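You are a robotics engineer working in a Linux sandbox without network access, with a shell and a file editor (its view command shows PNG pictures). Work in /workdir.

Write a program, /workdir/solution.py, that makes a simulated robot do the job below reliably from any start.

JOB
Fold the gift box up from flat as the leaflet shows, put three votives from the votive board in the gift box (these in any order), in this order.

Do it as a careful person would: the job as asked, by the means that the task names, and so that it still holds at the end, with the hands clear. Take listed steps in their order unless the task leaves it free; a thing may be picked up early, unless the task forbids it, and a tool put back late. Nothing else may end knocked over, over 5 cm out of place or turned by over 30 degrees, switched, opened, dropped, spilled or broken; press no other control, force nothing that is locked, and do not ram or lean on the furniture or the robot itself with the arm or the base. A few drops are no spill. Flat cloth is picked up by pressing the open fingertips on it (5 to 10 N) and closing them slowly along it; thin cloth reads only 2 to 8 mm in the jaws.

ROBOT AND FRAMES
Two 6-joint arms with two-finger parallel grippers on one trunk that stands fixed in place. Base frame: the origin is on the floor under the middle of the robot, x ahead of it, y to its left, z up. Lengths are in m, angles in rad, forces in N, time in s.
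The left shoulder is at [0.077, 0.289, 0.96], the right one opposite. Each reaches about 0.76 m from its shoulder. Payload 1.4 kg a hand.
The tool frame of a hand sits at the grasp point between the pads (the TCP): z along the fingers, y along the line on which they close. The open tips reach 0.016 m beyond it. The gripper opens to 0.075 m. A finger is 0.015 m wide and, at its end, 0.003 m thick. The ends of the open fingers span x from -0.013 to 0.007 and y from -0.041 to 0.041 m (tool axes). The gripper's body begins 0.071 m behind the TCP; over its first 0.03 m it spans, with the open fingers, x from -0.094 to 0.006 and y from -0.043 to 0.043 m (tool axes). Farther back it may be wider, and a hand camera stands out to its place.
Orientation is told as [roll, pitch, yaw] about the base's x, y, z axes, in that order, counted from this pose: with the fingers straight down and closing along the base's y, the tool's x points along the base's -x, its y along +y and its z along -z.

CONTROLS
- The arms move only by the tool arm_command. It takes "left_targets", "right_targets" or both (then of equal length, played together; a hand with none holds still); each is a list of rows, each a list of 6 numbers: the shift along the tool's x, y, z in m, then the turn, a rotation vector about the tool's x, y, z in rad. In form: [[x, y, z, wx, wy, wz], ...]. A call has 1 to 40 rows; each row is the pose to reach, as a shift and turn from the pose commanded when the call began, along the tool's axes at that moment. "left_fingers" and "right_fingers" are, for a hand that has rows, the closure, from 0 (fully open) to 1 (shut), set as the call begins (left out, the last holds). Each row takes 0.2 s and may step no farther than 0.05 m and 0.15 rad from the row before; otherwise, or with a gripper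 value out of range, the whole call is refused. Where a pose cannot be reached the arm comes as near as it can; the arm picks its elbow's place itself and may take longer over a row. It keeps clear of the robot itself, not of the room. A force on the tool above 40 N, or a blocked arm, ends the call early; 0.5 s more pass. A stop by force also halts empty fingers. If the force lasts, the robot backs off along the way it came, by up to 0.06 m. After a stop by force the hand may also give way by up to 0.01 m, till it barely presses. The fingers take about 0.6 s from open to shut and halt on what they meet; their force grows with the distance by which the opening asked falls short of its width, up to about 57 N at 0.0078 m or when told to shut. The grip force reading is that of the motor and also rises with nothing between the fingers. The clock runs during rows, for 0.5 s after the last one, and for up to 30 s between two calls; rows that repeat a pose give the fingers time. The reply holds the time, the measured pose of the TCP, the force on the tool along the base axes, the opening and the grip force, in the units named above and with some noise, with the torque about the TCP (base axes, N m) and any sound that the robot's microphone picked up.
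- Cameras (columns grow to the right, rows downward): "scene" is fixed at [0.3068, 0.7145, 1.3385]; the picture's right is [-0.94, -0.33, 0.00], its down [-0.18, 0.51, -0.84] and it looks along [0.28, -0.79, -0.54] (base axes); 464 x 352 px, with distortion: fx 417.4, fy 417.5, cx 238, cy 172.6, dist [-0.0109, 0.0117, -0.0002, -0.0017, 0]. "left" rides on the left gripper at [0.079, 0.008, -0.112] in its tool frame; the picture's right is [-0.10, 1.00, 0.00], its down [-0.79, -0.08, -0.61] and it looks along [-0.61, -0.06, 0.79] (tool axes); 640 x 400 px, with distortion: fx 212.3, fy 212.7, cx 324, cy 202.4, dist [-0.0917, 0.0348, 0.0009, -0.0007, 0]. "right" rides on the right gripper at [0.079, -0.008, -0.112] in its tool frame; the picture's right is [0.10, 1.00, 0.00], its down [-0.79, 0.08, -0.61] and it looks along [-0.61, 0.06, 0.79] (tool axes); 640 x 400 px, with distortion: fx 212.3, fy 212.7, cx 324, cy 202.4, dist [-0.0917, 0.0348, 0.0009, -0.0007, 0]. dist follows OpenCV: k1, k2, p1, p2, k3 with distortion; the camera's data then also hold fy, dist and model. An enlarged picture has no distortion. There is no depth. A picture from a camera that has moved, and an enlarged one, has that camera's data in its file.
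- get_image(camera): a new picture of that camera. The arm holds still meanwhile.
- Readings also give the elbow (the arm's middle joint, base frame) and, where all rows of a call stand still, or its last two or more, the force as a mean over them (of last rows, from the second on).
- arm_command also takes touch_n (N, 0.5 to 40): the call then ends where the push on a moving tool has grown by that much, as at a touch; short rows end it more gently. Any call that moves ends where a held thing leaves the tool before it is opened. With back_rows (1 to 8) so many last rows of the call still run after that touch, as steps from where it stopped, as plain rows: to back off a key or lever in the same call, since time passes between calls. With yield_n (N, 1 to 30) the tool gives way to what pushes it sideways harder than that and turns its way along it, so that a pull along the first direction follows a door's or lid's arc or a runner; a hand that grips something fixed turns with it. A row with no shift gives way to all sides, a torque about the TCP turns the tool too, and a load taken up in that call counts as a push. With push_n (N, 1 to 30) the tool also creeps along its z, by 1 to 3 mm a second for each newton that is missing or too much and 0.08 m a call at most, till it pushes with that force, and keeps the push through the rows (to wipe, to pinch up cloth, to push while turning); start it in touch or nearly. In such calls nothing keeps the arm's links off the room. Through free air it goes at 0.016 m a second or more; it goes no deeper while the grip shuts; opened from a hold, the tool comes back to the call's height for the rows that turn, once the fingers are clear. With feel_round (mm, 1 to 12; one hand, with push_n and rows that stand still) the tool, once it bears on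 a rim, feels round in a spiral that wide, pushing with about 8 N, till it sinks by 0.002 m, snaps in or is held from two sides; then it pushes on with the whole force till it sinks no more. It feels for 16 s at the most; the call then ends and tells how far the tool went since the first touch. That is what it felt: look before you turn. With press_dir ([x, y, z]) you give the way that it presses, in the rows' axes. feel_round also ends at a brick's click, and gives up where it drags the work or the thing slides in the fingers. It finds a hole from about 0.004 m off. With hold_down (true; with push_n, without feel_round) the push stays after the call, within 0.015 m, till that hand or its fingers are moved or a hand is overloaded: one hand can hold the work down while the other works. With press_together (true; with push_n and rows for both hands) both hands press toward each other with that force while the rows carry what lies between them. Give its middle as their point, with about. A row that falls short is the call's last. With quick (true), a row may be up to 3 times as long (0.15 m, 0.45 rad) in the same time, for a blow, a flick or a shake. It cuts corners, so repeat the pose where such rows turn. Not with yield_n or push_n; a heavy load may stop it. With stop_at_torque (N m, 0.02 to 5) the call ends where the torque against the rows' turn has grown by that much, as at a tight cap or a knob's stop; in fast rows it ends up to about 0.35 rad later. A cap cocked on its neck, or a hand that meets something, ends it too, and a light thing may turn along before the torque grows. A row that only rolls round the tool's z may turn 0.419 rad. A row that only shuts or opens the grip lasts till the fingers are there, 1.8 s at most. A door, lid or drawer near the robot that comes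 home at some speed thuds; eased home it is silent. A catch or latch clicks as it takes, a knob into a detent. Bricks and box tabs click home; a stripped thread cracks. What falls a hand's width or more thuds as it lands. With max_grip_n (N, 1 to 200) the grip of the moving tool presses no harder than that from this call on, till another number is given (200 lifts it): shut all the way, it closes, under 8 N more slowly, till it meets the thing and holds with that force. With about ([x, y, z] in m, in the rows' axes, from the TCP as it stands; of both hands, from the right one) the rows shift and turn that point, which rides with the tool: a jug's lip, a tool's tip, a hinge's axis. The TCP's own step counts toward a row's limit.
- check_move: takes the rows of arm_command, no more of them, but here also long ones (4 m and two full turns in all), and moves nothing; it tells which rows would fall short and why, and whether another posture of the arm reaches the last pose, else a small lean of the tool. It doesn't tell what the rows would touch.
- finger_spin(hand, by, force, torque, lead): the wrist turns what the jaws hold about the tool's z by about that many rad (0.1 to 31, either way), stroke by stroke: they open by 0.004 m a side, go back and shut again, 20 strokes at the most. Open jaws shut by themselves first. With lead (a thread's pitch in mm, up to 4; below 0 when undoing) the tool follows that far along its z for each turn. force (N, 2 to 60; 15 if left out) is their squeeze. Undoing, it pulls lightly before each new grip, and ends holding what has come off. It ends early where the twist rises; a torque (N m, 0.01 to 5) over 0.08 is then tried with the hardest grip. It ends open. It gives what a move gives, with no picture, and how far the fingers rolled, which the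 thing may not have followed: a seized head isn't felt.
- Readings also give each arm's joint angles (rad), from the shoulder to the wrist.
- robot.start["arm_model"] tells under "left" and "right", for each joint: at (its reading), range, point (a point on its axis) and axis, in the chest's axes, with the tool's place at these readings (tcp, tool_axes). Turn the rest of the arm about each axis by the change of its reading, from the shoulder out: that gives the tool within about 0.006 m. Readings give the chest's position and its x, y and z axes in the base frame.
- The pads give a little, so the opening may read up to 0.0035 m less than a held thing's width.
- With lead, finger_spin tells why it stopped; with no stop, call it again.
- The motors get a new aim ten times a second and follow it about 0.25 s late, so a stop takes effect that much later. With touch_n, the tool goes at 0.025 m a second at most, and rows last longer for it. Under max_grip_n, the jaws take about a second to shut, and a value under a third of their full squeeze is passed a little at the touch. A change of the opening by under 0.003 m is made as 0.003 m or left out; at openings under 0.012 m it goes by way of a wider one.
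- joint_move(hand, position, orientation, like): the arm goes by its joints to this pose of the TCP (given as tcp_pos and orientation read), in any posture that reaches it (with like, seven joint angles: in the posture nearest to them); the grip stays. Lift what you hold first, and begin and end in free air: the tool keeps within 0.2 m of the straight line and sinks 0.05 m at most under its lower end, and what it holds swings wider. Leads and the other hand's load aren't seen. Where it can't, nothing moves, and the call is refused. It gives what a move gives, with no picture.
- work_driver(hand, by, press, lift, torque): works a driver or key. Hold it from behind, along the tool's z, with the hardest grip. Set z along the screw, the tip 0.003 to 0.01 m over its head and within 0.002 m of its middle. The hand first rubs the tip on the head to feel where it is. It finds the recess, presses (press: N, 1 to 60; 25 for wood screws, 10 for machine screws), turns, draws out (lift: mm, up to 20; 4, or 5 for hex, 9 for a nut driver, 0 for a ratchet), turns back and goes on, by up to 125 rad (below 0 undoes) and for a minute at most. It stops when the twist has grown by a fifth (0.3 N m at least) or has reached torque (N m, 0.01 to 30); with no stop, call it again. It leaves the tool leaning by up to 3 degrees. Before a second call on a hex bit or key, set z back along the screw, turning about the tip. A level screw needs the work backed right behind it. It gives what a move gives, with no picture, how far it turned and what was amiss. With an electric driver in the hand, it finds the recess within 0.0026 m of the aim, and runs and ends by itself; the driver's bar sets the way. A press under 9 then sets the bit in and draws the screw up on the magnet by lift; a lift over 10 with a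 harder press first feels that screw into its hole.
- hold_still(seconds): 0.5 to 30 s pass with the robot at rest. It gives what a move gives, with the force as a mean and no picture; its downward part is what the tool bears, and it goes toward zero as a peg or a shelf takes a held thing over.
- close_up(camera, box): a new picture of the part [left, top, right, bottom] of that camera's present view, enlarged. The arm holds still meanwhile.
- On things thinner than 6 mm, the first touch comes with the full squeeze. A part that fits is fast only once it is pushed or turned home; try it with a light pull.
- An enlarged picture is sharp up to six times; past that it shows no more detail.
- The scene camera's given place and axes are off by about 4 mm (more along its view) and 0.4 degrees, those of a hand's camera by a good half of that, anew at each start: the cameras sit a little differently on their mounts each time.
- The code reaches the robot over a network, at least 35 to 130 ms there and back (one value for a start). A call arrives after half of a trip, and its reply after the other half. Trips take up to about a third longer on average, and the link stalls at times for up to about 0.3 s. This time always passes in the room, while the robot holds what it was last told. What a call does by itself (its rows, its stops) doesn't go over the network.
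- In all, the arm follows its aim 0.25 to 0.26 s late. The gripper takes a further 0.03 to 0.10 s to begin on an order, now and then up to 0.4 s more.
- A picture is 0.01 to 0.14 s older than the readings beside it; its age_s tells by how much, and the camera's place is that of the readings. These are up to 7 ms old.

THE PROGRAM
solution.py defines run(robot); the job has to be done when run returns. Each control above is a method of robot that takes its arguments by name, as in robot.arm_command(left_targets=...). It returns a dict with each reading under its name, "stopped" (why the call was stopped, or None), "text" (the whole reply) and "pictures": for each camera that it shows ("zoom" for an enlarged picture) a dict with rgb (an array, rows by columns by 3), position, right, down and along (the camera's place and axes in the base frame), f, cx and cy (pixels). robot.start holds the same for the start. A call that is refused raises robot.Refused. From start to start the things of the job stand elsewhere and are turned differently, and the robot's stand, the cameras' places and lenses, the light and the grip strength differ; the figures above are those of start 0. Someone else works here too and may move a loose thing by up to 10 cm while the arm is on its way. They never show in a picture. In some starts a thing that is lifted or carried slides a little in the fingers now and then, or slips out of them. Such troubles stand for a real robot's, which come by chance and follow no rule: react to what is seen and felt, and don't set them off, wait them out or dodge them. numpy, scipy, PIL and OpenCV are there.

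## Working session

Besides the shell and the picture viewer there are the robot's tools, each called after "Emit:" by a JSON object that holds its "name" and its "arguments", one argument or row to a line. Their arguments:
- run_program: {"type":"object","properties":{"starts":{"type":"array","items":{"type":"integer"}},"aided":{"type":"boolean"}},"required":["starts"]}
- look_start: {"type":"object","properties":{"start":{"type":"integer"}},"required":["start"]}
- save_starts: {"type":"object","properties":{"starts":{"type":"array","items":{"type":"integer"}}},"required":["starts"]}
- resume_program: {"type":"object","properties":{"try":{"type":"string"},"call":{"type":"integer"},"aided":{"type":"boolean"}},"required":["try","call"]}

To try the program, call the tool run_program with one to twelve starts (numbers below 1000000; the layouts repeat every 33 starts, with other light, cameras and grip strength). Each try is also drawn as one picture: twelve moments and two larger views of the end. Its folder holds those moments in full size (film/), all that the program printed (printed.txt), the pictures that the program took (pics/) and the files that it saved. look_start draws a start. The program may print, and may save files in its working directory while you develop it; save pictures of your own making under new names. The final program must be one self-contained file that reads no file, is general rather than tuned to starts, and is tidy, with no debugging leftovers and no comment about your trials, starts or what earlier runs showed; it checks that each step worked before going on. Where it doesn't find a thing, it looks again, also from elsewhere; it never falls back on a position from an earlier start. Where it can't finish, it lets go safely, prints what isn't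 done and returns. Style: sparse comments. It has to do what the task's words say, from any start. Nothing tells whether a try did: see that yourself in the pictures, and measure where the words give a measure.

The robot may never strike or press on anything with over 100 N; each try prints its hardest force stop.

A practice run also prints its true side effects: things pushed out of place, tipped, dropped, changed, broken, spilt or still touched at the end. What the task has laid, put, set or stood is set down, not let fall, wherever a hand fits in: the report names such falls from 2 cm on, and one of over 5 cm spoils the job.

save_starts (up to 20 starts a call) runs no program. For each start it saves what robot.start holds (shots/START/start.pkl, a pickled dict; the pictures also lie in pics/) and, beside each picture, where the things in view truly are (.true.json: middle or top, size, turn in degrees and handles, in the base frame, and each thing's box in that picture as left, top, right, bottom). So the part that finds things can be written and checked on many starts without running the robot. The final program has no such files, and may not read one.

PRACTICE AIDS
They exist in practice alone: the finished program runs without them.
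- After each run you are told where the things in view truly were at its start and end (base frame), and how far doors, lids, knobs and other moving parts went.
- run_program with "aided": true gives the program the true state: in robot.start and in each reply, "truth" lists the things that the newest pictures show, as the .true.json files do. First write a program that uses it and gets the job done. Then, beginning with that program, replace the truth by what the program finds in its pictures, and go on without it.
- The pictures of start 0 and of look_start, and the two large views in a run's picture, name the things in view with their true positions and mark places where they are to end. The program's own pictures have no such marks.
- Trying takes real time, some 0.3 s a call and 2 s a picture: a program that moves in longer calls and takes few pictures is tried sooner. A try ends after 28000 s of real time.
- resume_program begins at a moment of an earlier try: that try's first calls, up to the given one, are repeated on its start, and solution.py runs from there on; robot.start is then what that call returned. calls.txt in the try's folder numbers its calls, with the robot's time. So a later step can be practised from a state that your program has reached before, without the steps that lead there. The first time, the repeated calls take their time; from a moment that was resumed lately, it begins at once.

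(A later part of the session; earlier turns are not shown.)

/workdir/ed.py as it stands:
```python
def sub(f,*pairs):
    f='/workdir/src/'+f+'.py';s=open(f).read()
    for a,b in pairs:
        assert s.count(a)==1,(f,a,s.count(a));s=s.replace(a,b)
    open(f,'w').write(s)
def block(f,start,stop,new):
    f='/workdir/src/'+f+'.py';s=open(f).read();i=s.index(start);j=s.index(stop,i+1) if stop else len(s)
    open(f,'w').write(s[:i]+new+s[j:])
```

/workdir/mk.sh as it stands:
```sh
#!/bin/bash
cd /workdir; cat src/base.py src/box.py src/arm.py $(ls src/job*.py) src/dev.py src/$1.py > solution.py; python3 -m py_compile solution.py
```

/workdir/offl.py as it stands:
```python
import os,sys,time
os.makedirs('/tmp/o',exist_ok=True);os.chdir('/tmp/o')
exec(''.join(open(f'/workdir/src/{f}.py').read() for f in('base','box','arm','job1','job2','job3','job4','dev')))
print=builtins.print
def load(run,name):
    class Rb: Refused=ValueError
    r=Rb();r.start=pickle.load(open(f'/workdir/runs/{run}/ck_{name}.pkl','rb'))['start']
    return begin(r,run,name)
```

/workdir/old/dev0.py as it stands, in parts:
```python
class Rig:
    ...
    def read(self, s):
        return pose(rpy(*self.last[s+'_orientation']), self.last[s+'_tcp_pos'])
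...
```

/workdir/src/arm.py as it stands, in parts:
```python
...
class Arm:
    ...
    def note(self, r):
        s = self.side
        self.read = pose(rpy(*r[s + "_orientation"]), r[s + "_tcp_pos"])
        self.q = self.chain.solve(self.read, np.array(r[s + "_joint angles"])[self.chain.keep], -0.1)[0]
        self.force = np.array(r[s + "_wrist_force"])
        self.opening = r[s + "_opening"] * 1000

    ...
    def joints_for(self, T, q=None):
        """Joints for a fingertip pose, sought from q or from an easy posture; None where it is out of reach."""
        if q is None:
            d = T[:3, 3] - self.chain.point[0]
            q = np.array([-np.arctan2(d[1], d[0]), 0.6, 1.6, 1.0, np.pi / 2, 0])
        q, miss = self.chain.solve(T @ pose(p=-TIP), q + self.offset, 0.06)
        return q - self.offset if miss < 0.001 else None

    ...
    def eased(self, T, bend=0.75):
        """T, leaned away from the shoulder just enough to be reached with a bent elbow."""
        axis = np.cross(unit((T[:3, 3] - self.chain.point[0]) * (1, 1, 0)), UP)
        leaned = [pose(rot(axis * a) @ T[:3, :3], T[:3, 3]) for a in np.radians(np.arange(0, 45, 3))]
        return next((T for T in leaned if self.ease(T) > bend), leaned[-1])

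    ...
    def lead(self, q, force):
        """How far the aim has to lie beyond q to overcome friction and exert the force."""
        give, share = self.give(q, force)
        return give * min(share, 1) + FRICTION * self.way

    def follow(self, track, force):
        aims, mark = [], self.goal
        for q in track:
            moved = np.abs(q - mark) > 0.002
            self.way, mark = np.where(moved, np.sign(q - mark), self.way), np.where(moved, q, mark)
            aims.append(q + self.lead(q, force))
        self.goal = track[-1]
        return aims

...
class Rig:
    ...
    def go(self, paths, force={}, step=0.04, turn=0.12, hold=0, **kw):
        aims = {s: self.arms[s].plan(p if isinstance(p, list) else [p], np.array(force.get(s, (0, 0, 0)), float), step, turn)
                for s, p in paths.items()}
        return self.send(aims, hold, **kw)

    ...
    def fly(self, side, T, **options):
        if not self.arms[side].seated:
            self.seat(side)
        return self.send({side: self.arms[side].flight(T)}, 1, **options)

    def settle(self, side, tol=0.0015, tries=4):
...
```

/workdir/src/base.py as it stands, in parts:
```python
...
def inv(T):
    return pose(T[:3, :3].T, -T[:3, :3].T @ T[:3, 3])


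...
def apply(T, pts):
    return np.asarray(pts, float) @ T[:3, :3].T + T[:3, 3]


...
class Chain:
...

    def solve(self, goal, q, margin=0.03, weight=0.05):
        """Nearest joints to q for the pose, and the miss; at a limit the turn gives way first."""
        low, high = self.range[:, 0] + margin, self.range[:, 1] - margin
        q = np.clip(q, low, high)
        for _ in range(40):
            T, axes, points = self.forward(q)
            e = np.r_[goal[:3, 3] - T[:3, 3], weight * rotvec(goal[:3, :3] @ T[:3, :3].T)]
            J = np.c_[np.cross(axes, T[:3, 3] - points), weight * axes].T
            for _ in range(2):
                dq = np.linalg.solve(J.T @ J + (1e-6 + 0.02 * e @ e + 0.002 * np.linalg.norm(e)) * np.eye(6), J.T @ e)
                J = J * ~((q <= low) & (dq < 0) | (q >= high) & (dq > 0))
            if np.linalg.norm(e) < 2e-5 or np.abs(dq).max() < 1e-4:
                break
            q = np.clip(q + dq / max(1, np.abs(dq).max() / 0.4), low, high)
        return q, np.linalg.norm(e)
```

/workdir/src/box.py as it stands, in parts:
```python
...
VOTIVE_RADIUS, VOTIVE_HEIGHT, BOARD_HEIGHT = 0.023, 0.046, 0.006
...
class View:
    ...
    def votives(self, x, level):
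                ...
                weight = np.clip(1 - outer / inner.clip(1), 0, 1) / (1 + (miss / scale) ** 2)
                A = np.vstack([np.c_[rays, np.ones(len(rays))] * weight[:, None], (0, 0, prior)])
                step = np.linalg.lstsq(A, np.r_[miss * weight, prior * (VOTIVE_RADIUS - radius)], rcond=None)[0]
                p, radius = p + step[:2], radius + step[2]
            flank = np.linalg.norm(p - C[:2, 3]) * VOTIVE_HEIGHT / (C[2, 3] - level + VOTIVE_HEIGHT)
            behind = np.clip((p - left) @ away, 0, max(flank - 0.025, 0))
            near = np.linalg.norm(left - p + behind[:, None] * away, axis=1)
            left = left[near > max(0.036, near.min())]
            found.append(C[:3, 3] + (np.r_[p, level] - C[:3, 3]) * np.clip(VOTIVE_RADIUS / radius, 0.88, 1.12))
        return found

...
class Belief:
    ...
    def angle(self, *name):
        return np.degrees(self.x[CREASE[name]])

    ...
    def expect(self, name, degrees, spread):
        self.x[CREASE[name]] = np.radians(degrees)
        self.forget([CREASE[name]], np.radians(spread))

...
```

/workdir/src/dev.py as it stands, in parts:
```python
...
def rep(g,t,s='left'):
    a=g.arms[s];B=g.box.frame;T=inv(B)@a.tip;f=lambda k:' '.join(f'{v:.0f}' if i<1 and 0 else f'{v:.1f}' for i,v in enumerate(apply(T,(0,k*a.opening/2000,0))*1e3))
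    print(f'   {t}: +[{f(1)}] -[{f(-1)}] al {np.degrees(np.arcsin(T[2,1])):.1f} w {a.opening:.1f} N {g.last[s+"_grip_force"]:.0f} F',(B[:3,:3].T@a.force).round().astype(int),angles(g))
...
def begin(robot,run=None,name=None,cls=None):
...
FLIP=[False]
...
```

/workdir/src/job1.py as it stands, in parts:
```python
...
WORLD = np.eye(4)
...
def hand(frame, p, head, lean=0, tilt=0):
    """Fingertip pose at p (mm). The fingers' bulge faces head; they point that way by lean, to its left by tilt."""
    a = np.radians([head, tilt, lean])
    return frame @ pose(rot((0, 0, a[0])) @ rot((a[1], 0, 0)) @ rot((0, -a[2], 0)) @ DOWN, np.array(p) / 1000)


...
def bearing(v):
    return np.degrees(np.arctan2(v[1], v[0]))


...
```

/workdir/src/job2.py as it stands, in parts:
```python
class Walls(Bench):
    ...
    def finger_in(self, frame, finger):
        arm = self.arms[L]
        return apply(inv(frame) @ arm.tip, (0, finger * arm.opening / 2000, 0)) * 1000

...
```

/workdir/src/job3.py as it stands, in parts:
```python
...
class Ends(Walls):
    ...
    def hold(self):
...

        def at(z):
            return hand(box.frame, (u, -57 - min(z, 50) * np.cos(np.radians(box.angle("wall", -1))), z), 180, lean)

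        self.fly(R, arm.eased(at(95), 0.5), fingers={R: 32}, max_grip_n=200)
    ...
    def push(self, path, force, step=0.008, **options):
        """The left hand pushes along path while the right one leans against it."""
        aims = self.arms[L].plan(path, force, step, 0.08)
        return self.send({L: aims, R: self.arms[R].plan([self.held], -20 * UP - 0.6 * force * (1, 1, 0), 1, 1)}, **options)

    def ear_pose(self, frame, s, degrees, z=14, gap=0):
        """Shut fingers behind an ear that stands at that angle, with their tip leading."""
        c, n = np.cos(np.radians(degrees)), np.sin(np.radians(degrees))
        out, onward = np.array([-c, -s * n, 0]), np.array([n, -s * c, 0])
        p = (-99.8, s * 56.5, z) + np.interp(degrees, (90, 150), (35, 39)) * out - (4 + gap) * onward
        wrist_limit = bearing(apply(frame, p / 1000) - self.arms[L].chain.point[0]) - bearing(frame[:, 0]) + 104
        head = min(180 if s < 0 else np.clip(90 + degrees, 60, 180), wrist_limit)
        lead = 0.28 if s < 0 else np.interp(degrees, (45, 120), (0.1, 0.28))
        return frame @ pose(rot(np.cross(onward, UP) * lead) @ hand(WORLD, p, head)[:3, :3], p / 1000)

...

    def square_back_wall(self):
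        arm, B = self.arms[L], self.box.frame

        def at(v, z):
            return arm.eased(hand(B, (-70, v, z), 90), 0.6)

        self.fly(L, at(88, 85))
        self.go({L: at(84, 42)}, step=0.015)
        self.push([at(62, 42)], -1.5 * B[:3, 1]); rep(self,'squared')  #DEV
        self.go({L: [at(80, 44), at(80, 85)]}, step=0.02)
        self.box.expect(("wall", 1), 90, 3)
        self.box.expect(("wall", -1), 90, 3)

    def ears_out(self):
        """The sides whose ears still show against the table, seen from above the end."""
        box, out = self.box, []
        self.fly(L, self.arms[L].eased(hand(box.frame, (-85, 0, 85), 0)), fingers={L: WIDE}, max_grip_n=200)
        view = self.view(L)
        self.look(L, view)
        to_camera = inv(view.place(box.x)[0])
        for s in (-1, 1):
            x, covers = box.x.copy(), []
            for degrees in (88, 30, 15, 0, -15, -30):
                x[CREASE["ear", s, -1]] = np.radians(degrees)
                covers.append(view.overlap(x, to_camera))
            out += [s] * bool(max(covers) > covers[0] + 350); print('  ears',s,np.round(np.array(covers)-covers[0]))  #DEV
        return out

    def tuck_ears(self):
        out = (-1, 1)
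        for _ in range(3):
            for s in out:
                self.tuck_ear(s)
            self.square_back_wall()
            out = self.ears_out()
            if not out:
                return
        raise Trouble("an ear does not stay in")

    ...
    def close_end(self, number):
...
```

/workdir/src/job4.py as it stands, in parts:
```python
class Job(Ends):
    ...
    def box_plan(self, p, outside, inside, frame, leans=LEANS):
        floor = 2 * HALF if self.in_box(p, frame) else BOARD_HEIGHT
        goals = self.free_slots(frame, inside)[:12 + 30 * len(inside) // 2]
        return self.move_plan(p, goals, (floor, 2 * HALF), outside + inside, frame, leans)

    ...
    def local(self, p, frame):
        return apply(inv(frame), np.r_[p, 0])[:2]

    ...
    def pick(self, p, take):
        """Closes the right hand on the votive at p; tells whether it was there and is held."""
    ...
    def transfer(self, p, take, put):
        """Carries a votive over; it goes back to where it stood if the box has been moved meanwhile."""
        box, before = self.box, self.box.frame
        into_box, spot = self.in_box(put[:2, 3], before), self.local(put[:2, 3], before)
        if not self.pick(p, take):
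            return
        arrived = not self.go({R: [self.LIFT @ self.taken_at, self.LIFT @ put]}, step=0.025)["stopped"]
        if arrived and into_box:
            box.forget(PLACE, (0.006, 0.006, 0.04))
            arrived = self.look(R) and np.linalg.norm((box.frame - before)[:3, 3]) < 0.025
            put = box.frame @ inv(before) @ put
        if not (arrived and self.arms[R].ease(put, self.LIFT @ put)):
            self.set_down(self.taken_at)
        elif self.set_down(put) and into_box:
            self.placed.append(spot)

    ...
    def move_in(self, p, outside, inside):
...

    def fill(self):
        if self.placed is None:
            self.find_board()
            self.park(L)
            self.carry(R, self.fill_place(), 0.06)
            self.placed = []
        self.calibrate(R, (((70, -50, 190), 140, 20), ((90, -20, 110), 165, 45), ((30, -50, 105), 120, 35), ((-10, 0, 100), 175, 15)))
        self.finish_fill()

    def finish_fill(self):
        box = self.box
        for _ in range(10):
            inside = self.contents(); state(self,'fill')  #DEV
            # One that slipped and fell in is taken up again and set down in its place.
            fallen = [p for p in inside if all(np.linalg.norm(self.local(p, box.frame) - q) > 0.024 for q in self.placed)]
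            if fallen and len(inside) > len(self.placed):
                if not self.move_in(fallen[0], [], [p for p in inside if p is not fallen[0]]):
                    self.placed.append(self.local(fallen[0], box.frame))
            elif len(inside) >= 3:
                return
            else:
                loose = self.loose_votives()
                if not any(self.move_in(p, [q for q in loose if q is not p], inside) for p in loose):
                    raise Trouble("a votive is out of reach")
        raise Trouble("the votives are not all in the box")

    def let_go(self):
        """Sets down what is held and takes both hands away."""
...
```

View /workdir/v/a.png

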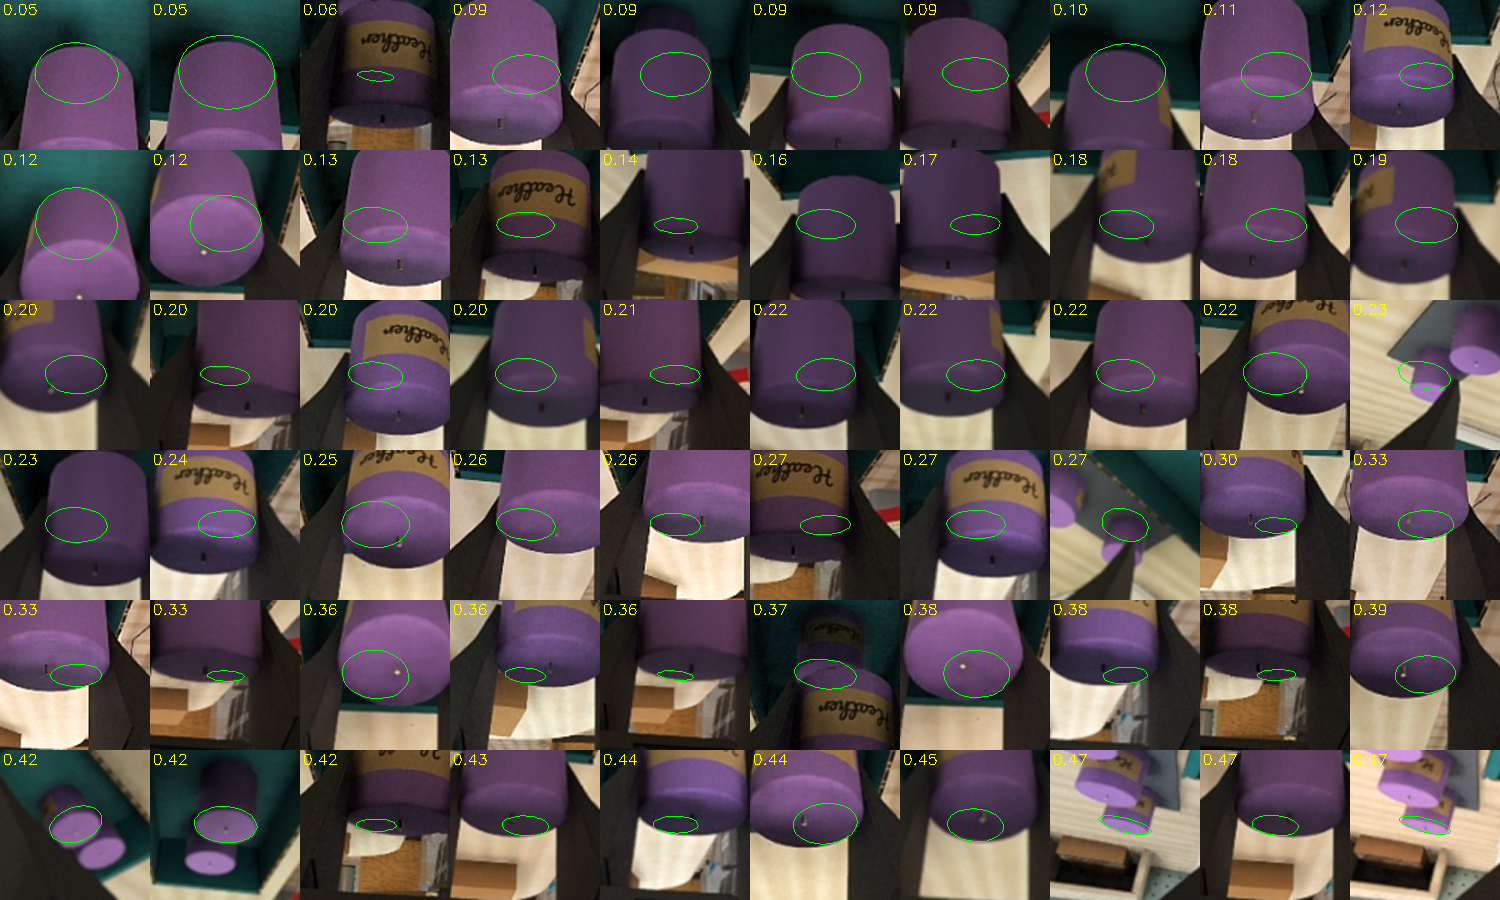

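```bash
cd /workdir && python3 - <<'E'
import sys;sys.path.insert(0,'/workdir')
from ed import *
sub('box',('''            found.append(C[:3, 3] + (np.r_[p, level] - C[:3, 3]) * np.clip(VOTIVE_RADIUS / radius, 0.88, 1.12))
''','''            if weight.mean() > 0.28:
                found.append(C[:3, 3] + (np.r_[p, level] - C[:3, 3]) * np.clip(VOTIVE_RADIUS / radius, 0.88, 1.12))
'''))
sub('base',('''    def solve(self, goal, q, margin=0.03, weight=0.05):
        """Nearest joints to q for the pose, and the miss; at a limit the turn gives way first."""
        low, high = self.range[:, 0] + margin, self.range[:, 1] - margin
''','''    def solve(self, goal, q, margins, weight=0.05):
        """Nearest joints to q for the pose, and the miss; at a limit the turn gives way first."""
        low, high = self.range[:, 0] + margins[0], self.range[:, 1] - margins[1]
'''))
sub('arm',('[self.chain.keep], -0.1)[0]','[self.chain.keep], (-0.1, -0.1))[0]'),
('q + self.offset, 0.06)','q + self.offset, np.maximum([self.offset, -self.offset], 0) + 0.05)'),
('            aims.append(q + self.lead(q, force))','            aims.append(np.clip(q + self.lead(q, force), *(self.chain.range + (0.01, -0.01)).T))'))
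sub('job3',('''        def at(z):
            return hand(box.frame, (u, -57 - min(z, 50) * np.cos(np.radians(box.angle("wall", -1))), z), 180, lean)
''','''        # A long wall that leans inward blocks the ear and the flap.
        def at(z):
            v = -57 - min(z, 50) * np.cos(np.radians(box.angle("wall", -1)))
            return hand(box.frame, (u, v, z), 180, lean, 0 if self.closed else -1.8)
'''),
('''        wrist_limit = bearing(apply(frame, p / 1000) - self.arms[L].chain.point[0]) - bearing(frame[:, 0]) + 104
        head = min(180 if s < 0 else np.clip(90 + degrees, 60, 180), wrist_limit)
''','''        head = min(180 if s < 0 else np.clip(90 + degrees, 60, 180), self.most_head(frame, p))
'''),
('''    def ear_pose(self''','''    def most_head(self, frame, p):
        """How far the left wrist can turn the hand round at p (mm)."""
        return min(bearing(apply(frame, np.divide(p, 1000)) - self.arms[L].chain.point[0]) - bearing(frame[:, 0]) + 104, 180)

    def ear_pose(self'''),
('''            self.square_back_wall()
''','''            if not self.closed:
                self.square_back_wall()
'''))
block('job3','    def square_back_wall','    def ears_out','''    def square_back_wall(self):
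        """Pushes the wall in until its ear stops it, then out again by as much as the flap needs."""
        arm, B = self.arms[L], self.box.frame

        def at(v, z):
            return arm.eased(hand(B, (-60, v, z), self.most_head(B, (-60, 56, 0))), 0.6)

        def face(finger):
            corners = [(x, finger * arm.opening / 2, -h) for h in (0, 13) for x in (5, -5 - 0.9 * h)]
            return apply(inv(B) @ arm.tip, np.array(corners) / 1000)[:, 1] * 1000

        self.fly(L, at(66, 85), fingers={L: 44}, max_grip_n=200)
        self.go({L: at(64, 41)}, step=0.015)
        self.push([at(36, 41)], -1.5 * B[:3, 1]); rep(self,'squared')  #DEV
        v = self.finger_in(B, 0)[1] + face(-1).min() - face(1).max()
        self.go({L: [at(v - 6, 41), at(v, 41)]}, step=0.008)
        self.settle(L, 0.001); rep(self,'spread')  #DEV
        self.go({L: [at(v - 18, 42), at(v - 18, 85)]}, step=0.02)
        self.box.expect(("wall", 1), 88, 3)
        self.box.expect(("wall", -1), 88, 3)

''')
sub('job4',('''        if not self.pick(p, take):
            return
''','''        if not self.pick(p, take):
            return
        self.placed = [q for q in self.placed if np.linalg.norm(self.local(p, before) - q) > 0.024]
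'''),
('''    def fill(self):''','''    def make_room(self, inside):
        """Moves one of the votives in the box farther along it."""
        frame = self.box.frame
        for p in inside:
            others = [q for q in inside if q is not p]
            _, goal, poses = self.box_plan(p, [], others, frame)
            if poses and self.local(goal, frame)[0] < self.local(p, frame)[0] - 0.008:
                return self.move_in(p, [], others)
        return False

    def fill(self):'''),
('''        self.finish_fill()

    def finish_fill(self):
        box = self.box
        for _ in range(10):''','''        self.put_votives_in()

    def put_votives_in(self):
        box = self.box
        for _ in range(12):'''),
('''inside) for p in loose):
''','''inside) for p in loose) and not self.make_room(inside):
'''))
E
python3 - <<'E'
exec(open('/workdir/offl.py').read())
print(hand(WORLD,(0,0,0),180).round(2))
E
cat > src/e1.py <<'E'
def run(robot):
    g=begin(robot,'094_start49','fill_4');FLIP[0]=True
    try:
        g.put_votives_in();g.let_go();print('> DONE')
    except Exception:
        import traceback;print(traceback.format_exc()[-900:])
E
./mk.sh e1; grep -n "held_1\|end_2" runs/094_start48/log.txt | cut -c1-60;  grep -n "^> " runs/094_start48/log.txt | cut -c1-40 | tail -14
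```

```text
[[ 1. -0.  0.  0.]
 [-0. -1.  0.  0.]
 [ 0.  0. -1.  0.]
 [ 0.  0.  0.  1.]]
148:> held_1 #266 clicks 0 bw=85 fw=92 lbe=-22 lfe=-32 rbe=-
102:> wall1_3 #181 clicks 0 bw=24 fw=90 
114:> wall1_4 #200 clicks 0 bw=29 fw=90 
124:> wall1_5 #218 clicks 0 bw=57 fw=90 
136:> wall1_6 #237 clicks 0 bw=85 fw=90 
148:> held_1 #266 clicks 0 bw=85 fw=92 l
165:> ears_1 #288 clicks 0 bw=88 fw=92 l
188:> ears_2 #321 clicks 0 bw=88 fw=92 l
195:> flap_1 #332 clicks 0 bw=88 fw=92 l
210:> rolled_1 #347 clicks 0 bw=88 fw=92
261:> trouble_1 #403 clicks 0 bw=84 fw=9
271:> held_2 #435 clicks 0 bw=84 fw=92 l
272:> flap_2 #435 clicks 0 bw=84 fw=92 l
287:> rolled_2 #450 clicks 0 bw=86 fw=92
303:> trouble_2 #455 clicks 0 bw=86 fw=9
```

Emit:
{"name": "resume_program", "arguments": {
  "try": "094_start49",
  "call": 525,
  "aided": true
}}

```text
start 49: the program ran to its end; ended at 1009 s after 107 calls; force stops 1, the hardest at 40 N; side effects: none; picture: runs/095_start49/film.png
truly, at the start (base frame, m): gift box middle [0.498, 0.132, 0.741], turned -63.0 degrees; votive middle [0.5, -0.241, 0.769], turned 89.0 degrees; gift box inside top [0.502, 0.134, 0.743], turned -63.0 degrees; votive middle [0.674, -0.245, 0.769], turned 89.0 degrees; votive middle [0.587, -0.243, 0.769], turned 89.0 degrees; gift box left front ear middle [0.369, 0.206, 0.741], turned to -0.0 degrees (shut 90.0, open 0.0); gift box front wall middle [0.424, 0.094, 0.741], turned to -0.0 degrees (shut 90.0, open 0.0); gift box left outer wall middle [0.439, 0.248, 0.741], turned to 0.0 degrees (shut 90.0, open 0.0); gift box right front ear middle [0.483, -0.016, 0.741], turned to 0.0 degrees (shut 90.0, open 0.0); gift box left wall top middle [0.425, 0.274, 0.741], turned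 to -0.0 degrees (shut 90.0, open 0.0); gift box left inner wall middle [0.412, 0.301, 0.741], turned to -0.0 degrees (shut 90.0, open 0.0); gift box right outer wall middle [0.558, 0.017, 0.741], turned to 0.0 degrees (shut 90.0, open 0.0); gift box left back ear middle [0.514, 0.28, 0.741], turned to 0.0 degrees (shut 90.0, open 0.0); gift box back wall middle [0.572, 0.17, 0.741], turned to -0.0 degrees (shut 90.0, open 0.0); gift box right wall top middle [0.571, -0.01, 0.741], turned to -0.0 degrees (shut 90.0, open 0.0); gift box right inner wall middle [0.585, -0.036, 0.741], turned to -0.0 degrees (shut 90.0, open 0.0)
truly, at the end (base frame, m): gift box middle [0.422, 0.003, 0.741], turned 89.0 degrees; votive middle [0.422, 0.063, 0.766], turned -120.0 degrees; gift box inside top [0.418, 0.003, 0.743], turned 89.0 degrees; votive middle [0.42, 0.006, 0.766], turned -133.0 degrees; votive middle [0.418, -0.05, 0.766], turned 180.0 degrees; gift box left wall top middle [0.419, -0.097, 0.795], turned to 88.4 degrees (shut 90.0, open 0.0); gift box left back ear middle [0.388, -0.096, 0.767], turned to 89.5 degrees (shut 90.0, open 0.0); gift box left outer wall middle [0.419, -0.1, 0.768], turned to 89.5 degrees (shut 90.0, open 0.0); gift box left inner wall middle [0.419, -0.093, 0.769], turned to 90.8 degrees (shut 90.0, open 0.0); gift box left front ear middle [0.451, -0.098, 0.767], turned to 89.5 degrees (shut 90.0, open 0.0); mailing box middle [0.589, 0.479, 0.762], turned 126.0 degrees; votive board middle [0.587, -0.243, 0.743], turned 89.0 degrees; gift box right wall top middle [0.424, 0.103, 0.795], turned to 87.5 degrees (shut 90.0, open 0.0); gift box right back ear middle [0.393, 0.104, 0.767], turned to 89.5 degrees (shut 90.0, open 0.0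); gift box right outer wall middle [0.424, 0.107, 0.768], turned to 89.5 degrees (shut 90.0, open 0.0); gift box back wall middle [0.365, 0.005, 0.768], turned to 90.4 degrees (shut 90.0, open 0.0)
truly, parts that move: gift box left front ear turns from 90 (shut) to 0 (open) degrees: -0 at the start, -78.2 to 172 on the way, 89.5 at the end; gift box front wall turns from 90 (shut) to 0 (open) degrees: -0 at the start, -0 to 163.2 on the way, 90.3 at the end; gift box left outer wall turns from 90 (shut) to 0 (open) degrees: 0 at the start, 0 to 90.5 on the way, 89.5 at the end; gift box right front ear turns from 90 (shut) to 0 (open) degrees: 0 at the start, -78.2 to 163.2 on the way, 89.5 at the end; gift box left wall top turns from 90 (shut) to 0 (open) degrees: -0 at the start, -0 to 98.8 on the way, 88.4 at the end; gift box left inner wall turns from 90 (shut) to 0 (open) degrees: -0 at the start, -0 to 110.6 on the way, 90.8 at the end; gift box right outer wall turns from 90 (shut) to 0 (open) degrees: 0 at the start, -4 to 90.5 on the way, 89.5 at the end; gift box left back ear turns from 90 (shut) to 0 (open) degrees: 0 at the start, -53.8 to 169.3 on the way, 89.5 at the end
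```

```bash
cd /workdir && cat > lf.sh <<'E'
#!/bin/bash
# compact log: ./lf.sh run [from-regex] [to-regex]
awk "/${2:-.}/,/${3:-NEVER}/" /workdir/runs/$1/log.txt | sed -E 's/ [lr][bf]e=-?[0-9]+//g; s/ [lr](iw|ow|wt)=[0-9]+//g; s/ [weoti][-+]+=-?[0-9~]+//g; s/ [fb]w=[0-9]+//g' | cut -c1-170
E
chmod +x lf.sh; ./lf.sh 095_start49 | grep -v "moved\|look#"
cat > src/e1.py <<'E'
def run(robot):
    g=begin(robot,'094_start48','wall1_6')
    try:
        g.close_end(1);g.close_end(2);g.fill();g.let_go();print('> DONE')
    except Exception:
        import traceback;print(traceback.format_exc()[-900:])
E
./mk.sh e1
```

```text
  votives [ 683 -260][  9 -15   1] [438  42][14 -8  3] [425 -30][12 -7  3]
> fill_1 #527 clicks 2 box 0.422 0.003 89
  votives [ 677 -263][  3 -18   1]
stance 42.0 -0.028
  votives [ 687 -260][ 13 -15  -3]
  votives [ 685 -255][ 11 -10  -1]
   round: +[204.5 266.3 16.9] -[272.1 273.4 16.9] al -0.1 w 67.9 N 0 F [ 0 -2  0] box 0.422 0.003 89
   gripped: +[215.5 266.3 15.2] -[260.1 271.3 15.1] al 0.1 w 44.9 N 24 F [0 0 2] box 0.422 0.003 89
   put: +[222.4 86.1 16.5] -[266.7 93.1 16.7] al -0.3 w 44.9 N 24 F [ 0 -1  0] box 0.422 0.003 89
  votives [437  44][13 -6  4] [424 -28][11 -5  3]
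> fill_2 #553 clicks 2 box 0.422 0.003 89
  votives [ 497 -258][  7 -12   0]
  votives [436  50][12  0  0]
stance 22.0 -0.029
  votives [439  47][15 -3  3] [427 -26][14 -3  1]
  votives [441  46][17 -4  1] [429 -28][16 -5  1]
   round: +[-77.9 -2.3 17.9] -[-12.5 15.7 17.9] al 0.0 w 67.9 N 0 F [ 0 -2  1] box 0.422 0.003 89
   gripped: +[-67.3 1.2 17.8] -[-24.0 13.0 17.7] al 0.1 w 44.9 N 24 F [ 1 -2  4] box 0.422 0.003 89
   put: +[-62.2 -24.5 17.3] -[-63.2 20.4 16.9] al 0.6 w 44.9 N 24 F [-1  0  3] box 0.422 0.003 89
  votives [436  55][14 -8  3] [425 -29][12 -6  3]
> fill_3 #580 clicks 2 box 0.422 0.003 89
  votives [ 496 -257][  6 -11  -1]
  votives [434  60][12 -3  2] [423 -26][10 -3  1]
stance 3.0 -0.03
  votives [ 500 -257][ 10 -11   1] [437  57][15 -6  3] [426 -29][13 -6  2]
  votives [427 -27][14 -4  1]
   round: +[-3.9 -16.0 19.0] -[58.3 11.2 19.5] al -0.4 w 67.9 N 0 F [0 0 2] box 0.422 0.003 89
   gripped: +[5.5 -9.6 18.7] -[46.3 8.2 18.9] al -0.2 w 44.5 N 24 F [-1  1  4] box 0.422 0.003 89
   put: +[-6.7 -21.1 18.9] -[-3.8 23.3 19.0] al -0.0 w 44.5 N 24 F [-1  1  4] box 0.422 0.003 89
  votives [435  54][13 -9  3] [432  -2][12 -8  3]
> fill_4 #604 clicks 2 box 0.422 0.003 89
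  votives [ 496 -258][  6 -12  -1]
  votives [434  60][12 -3  2] [431   4][11 -2  0]
stance 3.0 -0.03
  votives [437  41][ 15 -22   4] [430 -11][ 10 -17   3] [ 496 -257][  6 -11  -2]
  votives [ 497 -254][ 7 -8 -2]
   round: +[216.3 73.2 15.0] -[283.1 82.7 15.3] al -0.2 w 67.5 N 0 F [ 1 -3  0] box 0.422 0.003 89
   gripped: +[227.2 73.6 14.3] -[271.7 79.9 14.6] al -0.3 w 44.9 N 24 F [ 1 -3  1] box 0.422 0.003 89
   put: +[54.6 -23.9 13.7] -[49.2 20.7 13.5] al 0.2 w 44.9 N 24 F [0 0 2] box 0.422 0.003 89
  votives [434  57][12 -6  3] [431   0][11 -6  3] [428 -55][10 -5  2]
> fill_5 #630 clicks 2 box 0.422 0.003 89
> DONE
```

Emit:
{"name": "resume_program", "arguments": {
  "try": "094_start48",
  "call": 237,
  "aided": true
}}

```text
start 48: the program ran to its end; ended at 878 s after 311 calls; force stops 1, the hardest at 40 N; side effects: none; picture: runs/096_start48/film.png
truly, at the start (base frame, m): gift box middle [0.493, 0.194, 0.741], turned -62.0 degrees; votive middle [0.512, -0.181, 0.769], turned -131.0 degrees; gift box inside top [0.496, 0.196, 0.743], turned -62.0 degrees; votive middle [0.577, -0.238, 0.769], turned -131.0 degrees; votive middle [0.446, -0.124, 0.769], turned -131.0 degrees; gift box front wall middle [0.419, 0.154, 0.741], turned to -0.0 degrees (shut 90.0, open 0.0); gift box left front ear middle [0.362, 0.265, 0.741], turned to -0.0 degrees (shut 90.0, open 0.0); gift box right front ear middle [0.48, 0.045, 0.741], turned to -0.0 degrees (shut 90.0, open 0.0); gift box left outer wall middle [0.431, 0.308, 0.741], turned to 0.0 degrees (shut 90.0, open 0.0); gift box left wall top middle [0.417, 0.335, 0.741], turned to -0.0 degrees (shut 90.0, open 0.0); gift box right outer wall middle [0.554, 0.079, 0.741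], turned to 0.0 degrees (shut 90.0, open 0.0); gift box left inner wall middle [0.403, 0.36, 0.741], turned to -0.0 degrees (shut 90.0, open 0.0); gift box right wall top middle [0.568, 0.053, 0.741], turned to -0.0 degrees (shut 90.0, open 0.0); gift box back wall middle [0.566, 0.233, 0.741], turned to -0.0 degrees (shut 90.0, open 0.0); gift box right inner wall middle [0.582, 0.027, 0.741], turned to -0.0 degrees (shut 90.0, open 0.0); gift box left back ear middle [0.506, 0.342, 0.741], turned to 0.0 degrees (shut 90.0, open 0.0)
truly, at the end (base frame, m): gift box middle [0.417, 0.086, 0.741], turned 89.0 degrees; votive middle [0.415, 0.144, 0.766], turned -72.0 degrees; gift box inside top [0.413, 0.086, 0.743], turned 89.0 degrees; votive middle [0.412, 0.088, 0.766], turned -52.0 degrees; votive middle [0.415, 0.031, 0.766], turned -48.0 degrees; gift box right wall top middle [0.418, 0.187, 0.795], turned to 87.8 degrees (shut 90.0, open 0.0); gift box right outer wall middle [0.418, 0.19, 0.768], turned to 89.5 degrees (shut 90.0, open 0.0); gift box right inner wall middle [0.418, 0.183, 0.769], turned to 91.4 degrees (shut 90.0, open 0.0); votive board middle [0.512, -0.181, 0.743], turned -131.0 degrees; gift box left wall top middle [0.416, -0.014, 0.795], turned to 87.8 degrees (shut 90.0, open 0.0); gift box left outer wall middle [0.416, -0.017, 0.768], turned to 89.5 degrees (shut 90.0, open 0.0); gift box back wall middle [0.361, 0.087, 0.768], turned to 90.6 degrees (shut 90.0, open 0.0); gift box left inner wall middle [0.416, -0.01, 0.769], turned to 91.4 degrees (shut 90.0, open 0.0); mailing box middle [0.639, 0.523, 0.762], turned -167.0 degrees; gift box front wall middle [0.474, 0.086, 0.768], turned to 90.1 degrees (shut 90.0, open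 0.0)
truly, parts that move: gift box front wall turns from 90 (shut) to 0 (open) degrees: -0 at the start, -0 to 159 on the way, 90.1 at the end; gift box left front ear turns from 90 (shut) to 0 (open) degrees: -0 at the start, -60.2 to 172 on the way, 89.5 at the end; gift box right front ear turns from 90 (shut) to 0 (open) degrees: -0 at the start, -60.2 to 168.6 on the way, 89.5 at the end; gift box left outer wall turns from 90 (shut) to 0 (open) degrees: 0 at the start, 0 to 90.6 on the way, 89.5 at the end; gift box left wall top turns from 90 (shut) to 0 (open) degrees: -0 at the start, -0 to 99.5 on the way, 87.8 at the end; gift box right outer wall turns from 90 (shut) to 0 (open) degrees: 0 at the start, -5.5 to 90.5 on the way, 89.5 at the end; gift box left inner wall turns from 90 (shut) to 0 (open) degrees: -0 at the start, -0 to 110.2 on the way, 91.4 at the end; gift box right wall top turns from 90 (shut) to 0 (open) degrees: -0 at the start, -0 to 100.2 on the way, 87.8 at the end
```

```bash
cd /workdir; grep -E "^ +(held|ear125|ear149|squared|spread|landed|c3_18)|^> |TEXT" runs/096_start48/log.txt | cut -c1-170
```

```text
   held: +[52.1 -62.5 12.4] -[52.1 -60.1 12.4] al -0.4 w 2.4 N 30 F [ 2 -1 20] bw=85 fw=90 lbe=-22 lfe=-32 rbe=-22 rfe=-32 box 0.425 0.173 -79
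> held_1 #263 clicks 0 bw=85 fw=90 lbe=-22 lfe=-32 rbe=-22 rfe=-32 box 0.425 0.173 -79
   ear125: +[-74.6 -30.0 17.1] -[-74.6 -30.0 17.1] al 8.5 w 0.0 N 23 F [-1 -2  1] bw=85 fw=90 lbe=-22 lfe=149 rbe=-22 rfe=-32 box 0.425 0.172 -79
   ear149: +[-64.3 -43.3 17.5] -[-64.3 -43.3 17.5] al 14.1 w 0.0 N 23 F [ 0 -1  0] bw=85 fw=90 lbe=-22 lfe=172 rbe=-22 rfe=-32 box 0.425 0.173 -79
   ear125: +[-74.1 32.1 19.0] -[-74.1 32.1 19.0] al -11.7 w 0.0 N 24 F [-1  2 -2] bw=82 fw=91 lbe=136 lfe=90 rbe=-22 rfe=-32 box 0.425 0.173 -79
   ear149: +[-60.5 52.1 24.7] -[-60.5 52.1 24.7] al -18.4 w 0.0 N 24 F [ 0  1 -1] bw=78 fw=91 lbe=163 lfe=90 rbe=-22 rfe=-32 box 0.425 0.173 -79
   squared: +[-66.0 15.0 36.3] -[-62.2 59.3 36.1] al 0.2 w 44.4 N 1 F [ 1  5 -1] bw=92 fw=92 lbe=83 lfe=90 rbe=-22 rfe=-32 box 0.425 0.173 -79 t2
   spread: +[-62.2 56.6 40.5] -[-57.7 100.8 40.4] al 0.1 w 44.4 N 0 F [-1  1  0] bw=88 fw=91 lbe=83 lfe=90 rbe=-22 rfe=-32 box 0.425 0.173 -79
> ears_1 #290 clicks 0 bw=88 fw=91 lbe=83 lfe=90 rbe=-22 rfe=-32 box 0.425 0.173 -79
   landed: +[52.3 -62.8 14.9] -[52.3 -60.4 15.0] al -0.7 w 2.4 N 29 F [ 0  0 20] bw=88 fw=90 lbe=83 lfe=90 liw=2 low=6 lwt=3 rbe=-22 rfe=-32 row=1 box 0.425 0.172 -78
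> flap_1 #302 clicks 0 bw=86 fw=90 lfe=90 liw=1 low=38 lwt=1 rbe=-22 rfe=-32 row=1 box 0.425 0.172 -78
   c3_18: +[-101.6 -15.1 20.4] -[-78.3 -15.2 20.9] al -1.1 w 23.3 N 3 F [-3 -2  6] bw=86 fw=90 lbe=90 lfe=90 liw=58 low=90 lwt=99 rbe=-22 rfe=-32 row=1 box 0.425 0.172 -7
> rolled_1 #317 clicks 0 bw=86 fw=90 lbe=90 lfe=90 liw=58 low=90 lwt=99 rbe=-22 rfe=-32 row=1 box 0.425 0.172 -78
  TEXT heard: click, click
> end_1 #340 clicks 2 bw=88 fw=90 lbe=90 lfe=90 liw=91 low=90 lwt=88 rfe=-32 box 0.425 0.172 -78
   held: +[50.7 -61.6 13.4] -[50.7 -59.2 13.4] al 0.8 w 2.4 N 30 F [ 2 -1 21] bw=91 fw=90 lbe=90 lfe=90 liw=91 low=90 lwt=88 rbe=-22 rfe=-32 box 0.417 0.101 93
> held_2 #361 clicks 2 bw=91 fw=90 lbe=90 lfe=90 liw=91 low=90 lwt=88 rbe=-22 rfe=-32 box 0.417 0.101 93
   ear125: +[-73.6 -29.9 17.5] -[-73.6 -29.9 17.5] al 8.1 w 0.0 N 44 F [-1 -1  0] bw=91 fw=90 lbe=90 lfe=90 liw=91 low=90 lwt=88 rbe=148 rfe=-32 box 0.417 0.101 93
   ear149: +[-63.0 -43.6 17.7] -[-63.0 -43.6 17.7] al 13.9 w 0.0 N 44 F [-1 -1  0] bw=91 fw=90 lbe=90 lfe=90 liw=91 low=90 lwt=88 rbe=172 rfe=-32 box 0.417 0.101 93
   ear125: +[-74.1 31.2 19.4] -[-74.1 31.2 19.4] al -11.7 w 0.0 N 44 F [ 0  2 -2] bw=91 fw=90 lbe=90 lfe=90 liw=91 low=90 lwt=88 rbe=89 rfe=138 box 0.417 0.101 93
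   ear149: +[-60.1 50.8 23.3] -[-60.1 50.8 23.3] al -18.4 w 0.0 N 44 F [-1  2 -1] bw=91 fw=90 lbe=90 lfe=90 liw=91 low=90 lwt=88 rbe=89 rfe=169 box 0.417 0.101 93
> ears_2 #379 clicks 2 bw=91 fw=90 lbe=90 lfe=90 liw=91 low=90 lwt=88 rbe=89 rfe=86 box 0.417 0.101 93
   landed: +[55.1 -62.2 13.3] -[55.1 -59.8 13.3] al 0.8 w 2.4 N 30 F [ 2 -1 20] bw=91 lbe=90 lfe=90 liw=91 low=90 lwt=88 rbe=89 rfe=86 riw=3 row=6 rwt=3 box 0.417 0.096 9
> flap_2 #392 clicks 0 bw=91 fw=90 lbe=90 lfe=90 liw=91 low=90 lwt=88 rbe=89 riw=1 row=38 rwt=3 box 0.417 0.096 93
   c3_18: +[-103.2 -14.6 19.4] -[-79.2 -14.5 19.7] al -0.6 w 24.0 N 3 F [-2 -3  6] bw=91 lbe=90 lfe=90 liw=91 low=90 lwt=88 rbe=90 rfe=90 riw=58 row=90 rwt=100 box 0.417 
> rolled_2 #407 clicks 0 bw=91 lbe=90 lfe=90 liw=91 low=90 lwt=88 rbe=90 rfe=90 riw=58 row=90 rwt=100 box 0.417 0.096 93
  TEXT stopped in row 1 (left hand): the force on the tool passed its limit at 40 N (the readings are from after the stop); the commanded pose is now the measured one
  TEXT heard: click, click
> end_2 #438 clicks 2 bw=91 lbe=90 liw=91 low=90 lwt=88 rbe=90 rfe=90 riw=91 row=90 rwt=88 box 0.417 0.096 92
> fill_1 #461 clicks 2 bw=91 fw=90 lbe=90 lfe=90 liw=91 low=90 lwt=88 rbe=90 riw=91 row=90 rwt=88 box 0.417 0.086 89
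> fill_2 #489 clicks 2 bw=91 fw=90 lbe=90 lfe=90 liw=91 low=90 lwt=88 rbe=90 riw=91 row=90 rwt=88 box 0.417 0.086 89
> fill_3 #518 clicks 2 bw=91 fw=90 lbe=90 lfe=90 liw=91 low=90 lwt=88 rbe=90 riw=91 row=90 rwt=88 box 0.417 0.086 89
> fill_4 #546 clicks 2 bw=91 fw=90 lbe=90 lfe=90 liw=91 low=90 lwt=88 rbe=90 riw=91 row=90 rwt=88 box 0.417 0.086 89
> DONE
```

```bash
cd /workdir && ./mk.sh main
```

```text
(no output)
```

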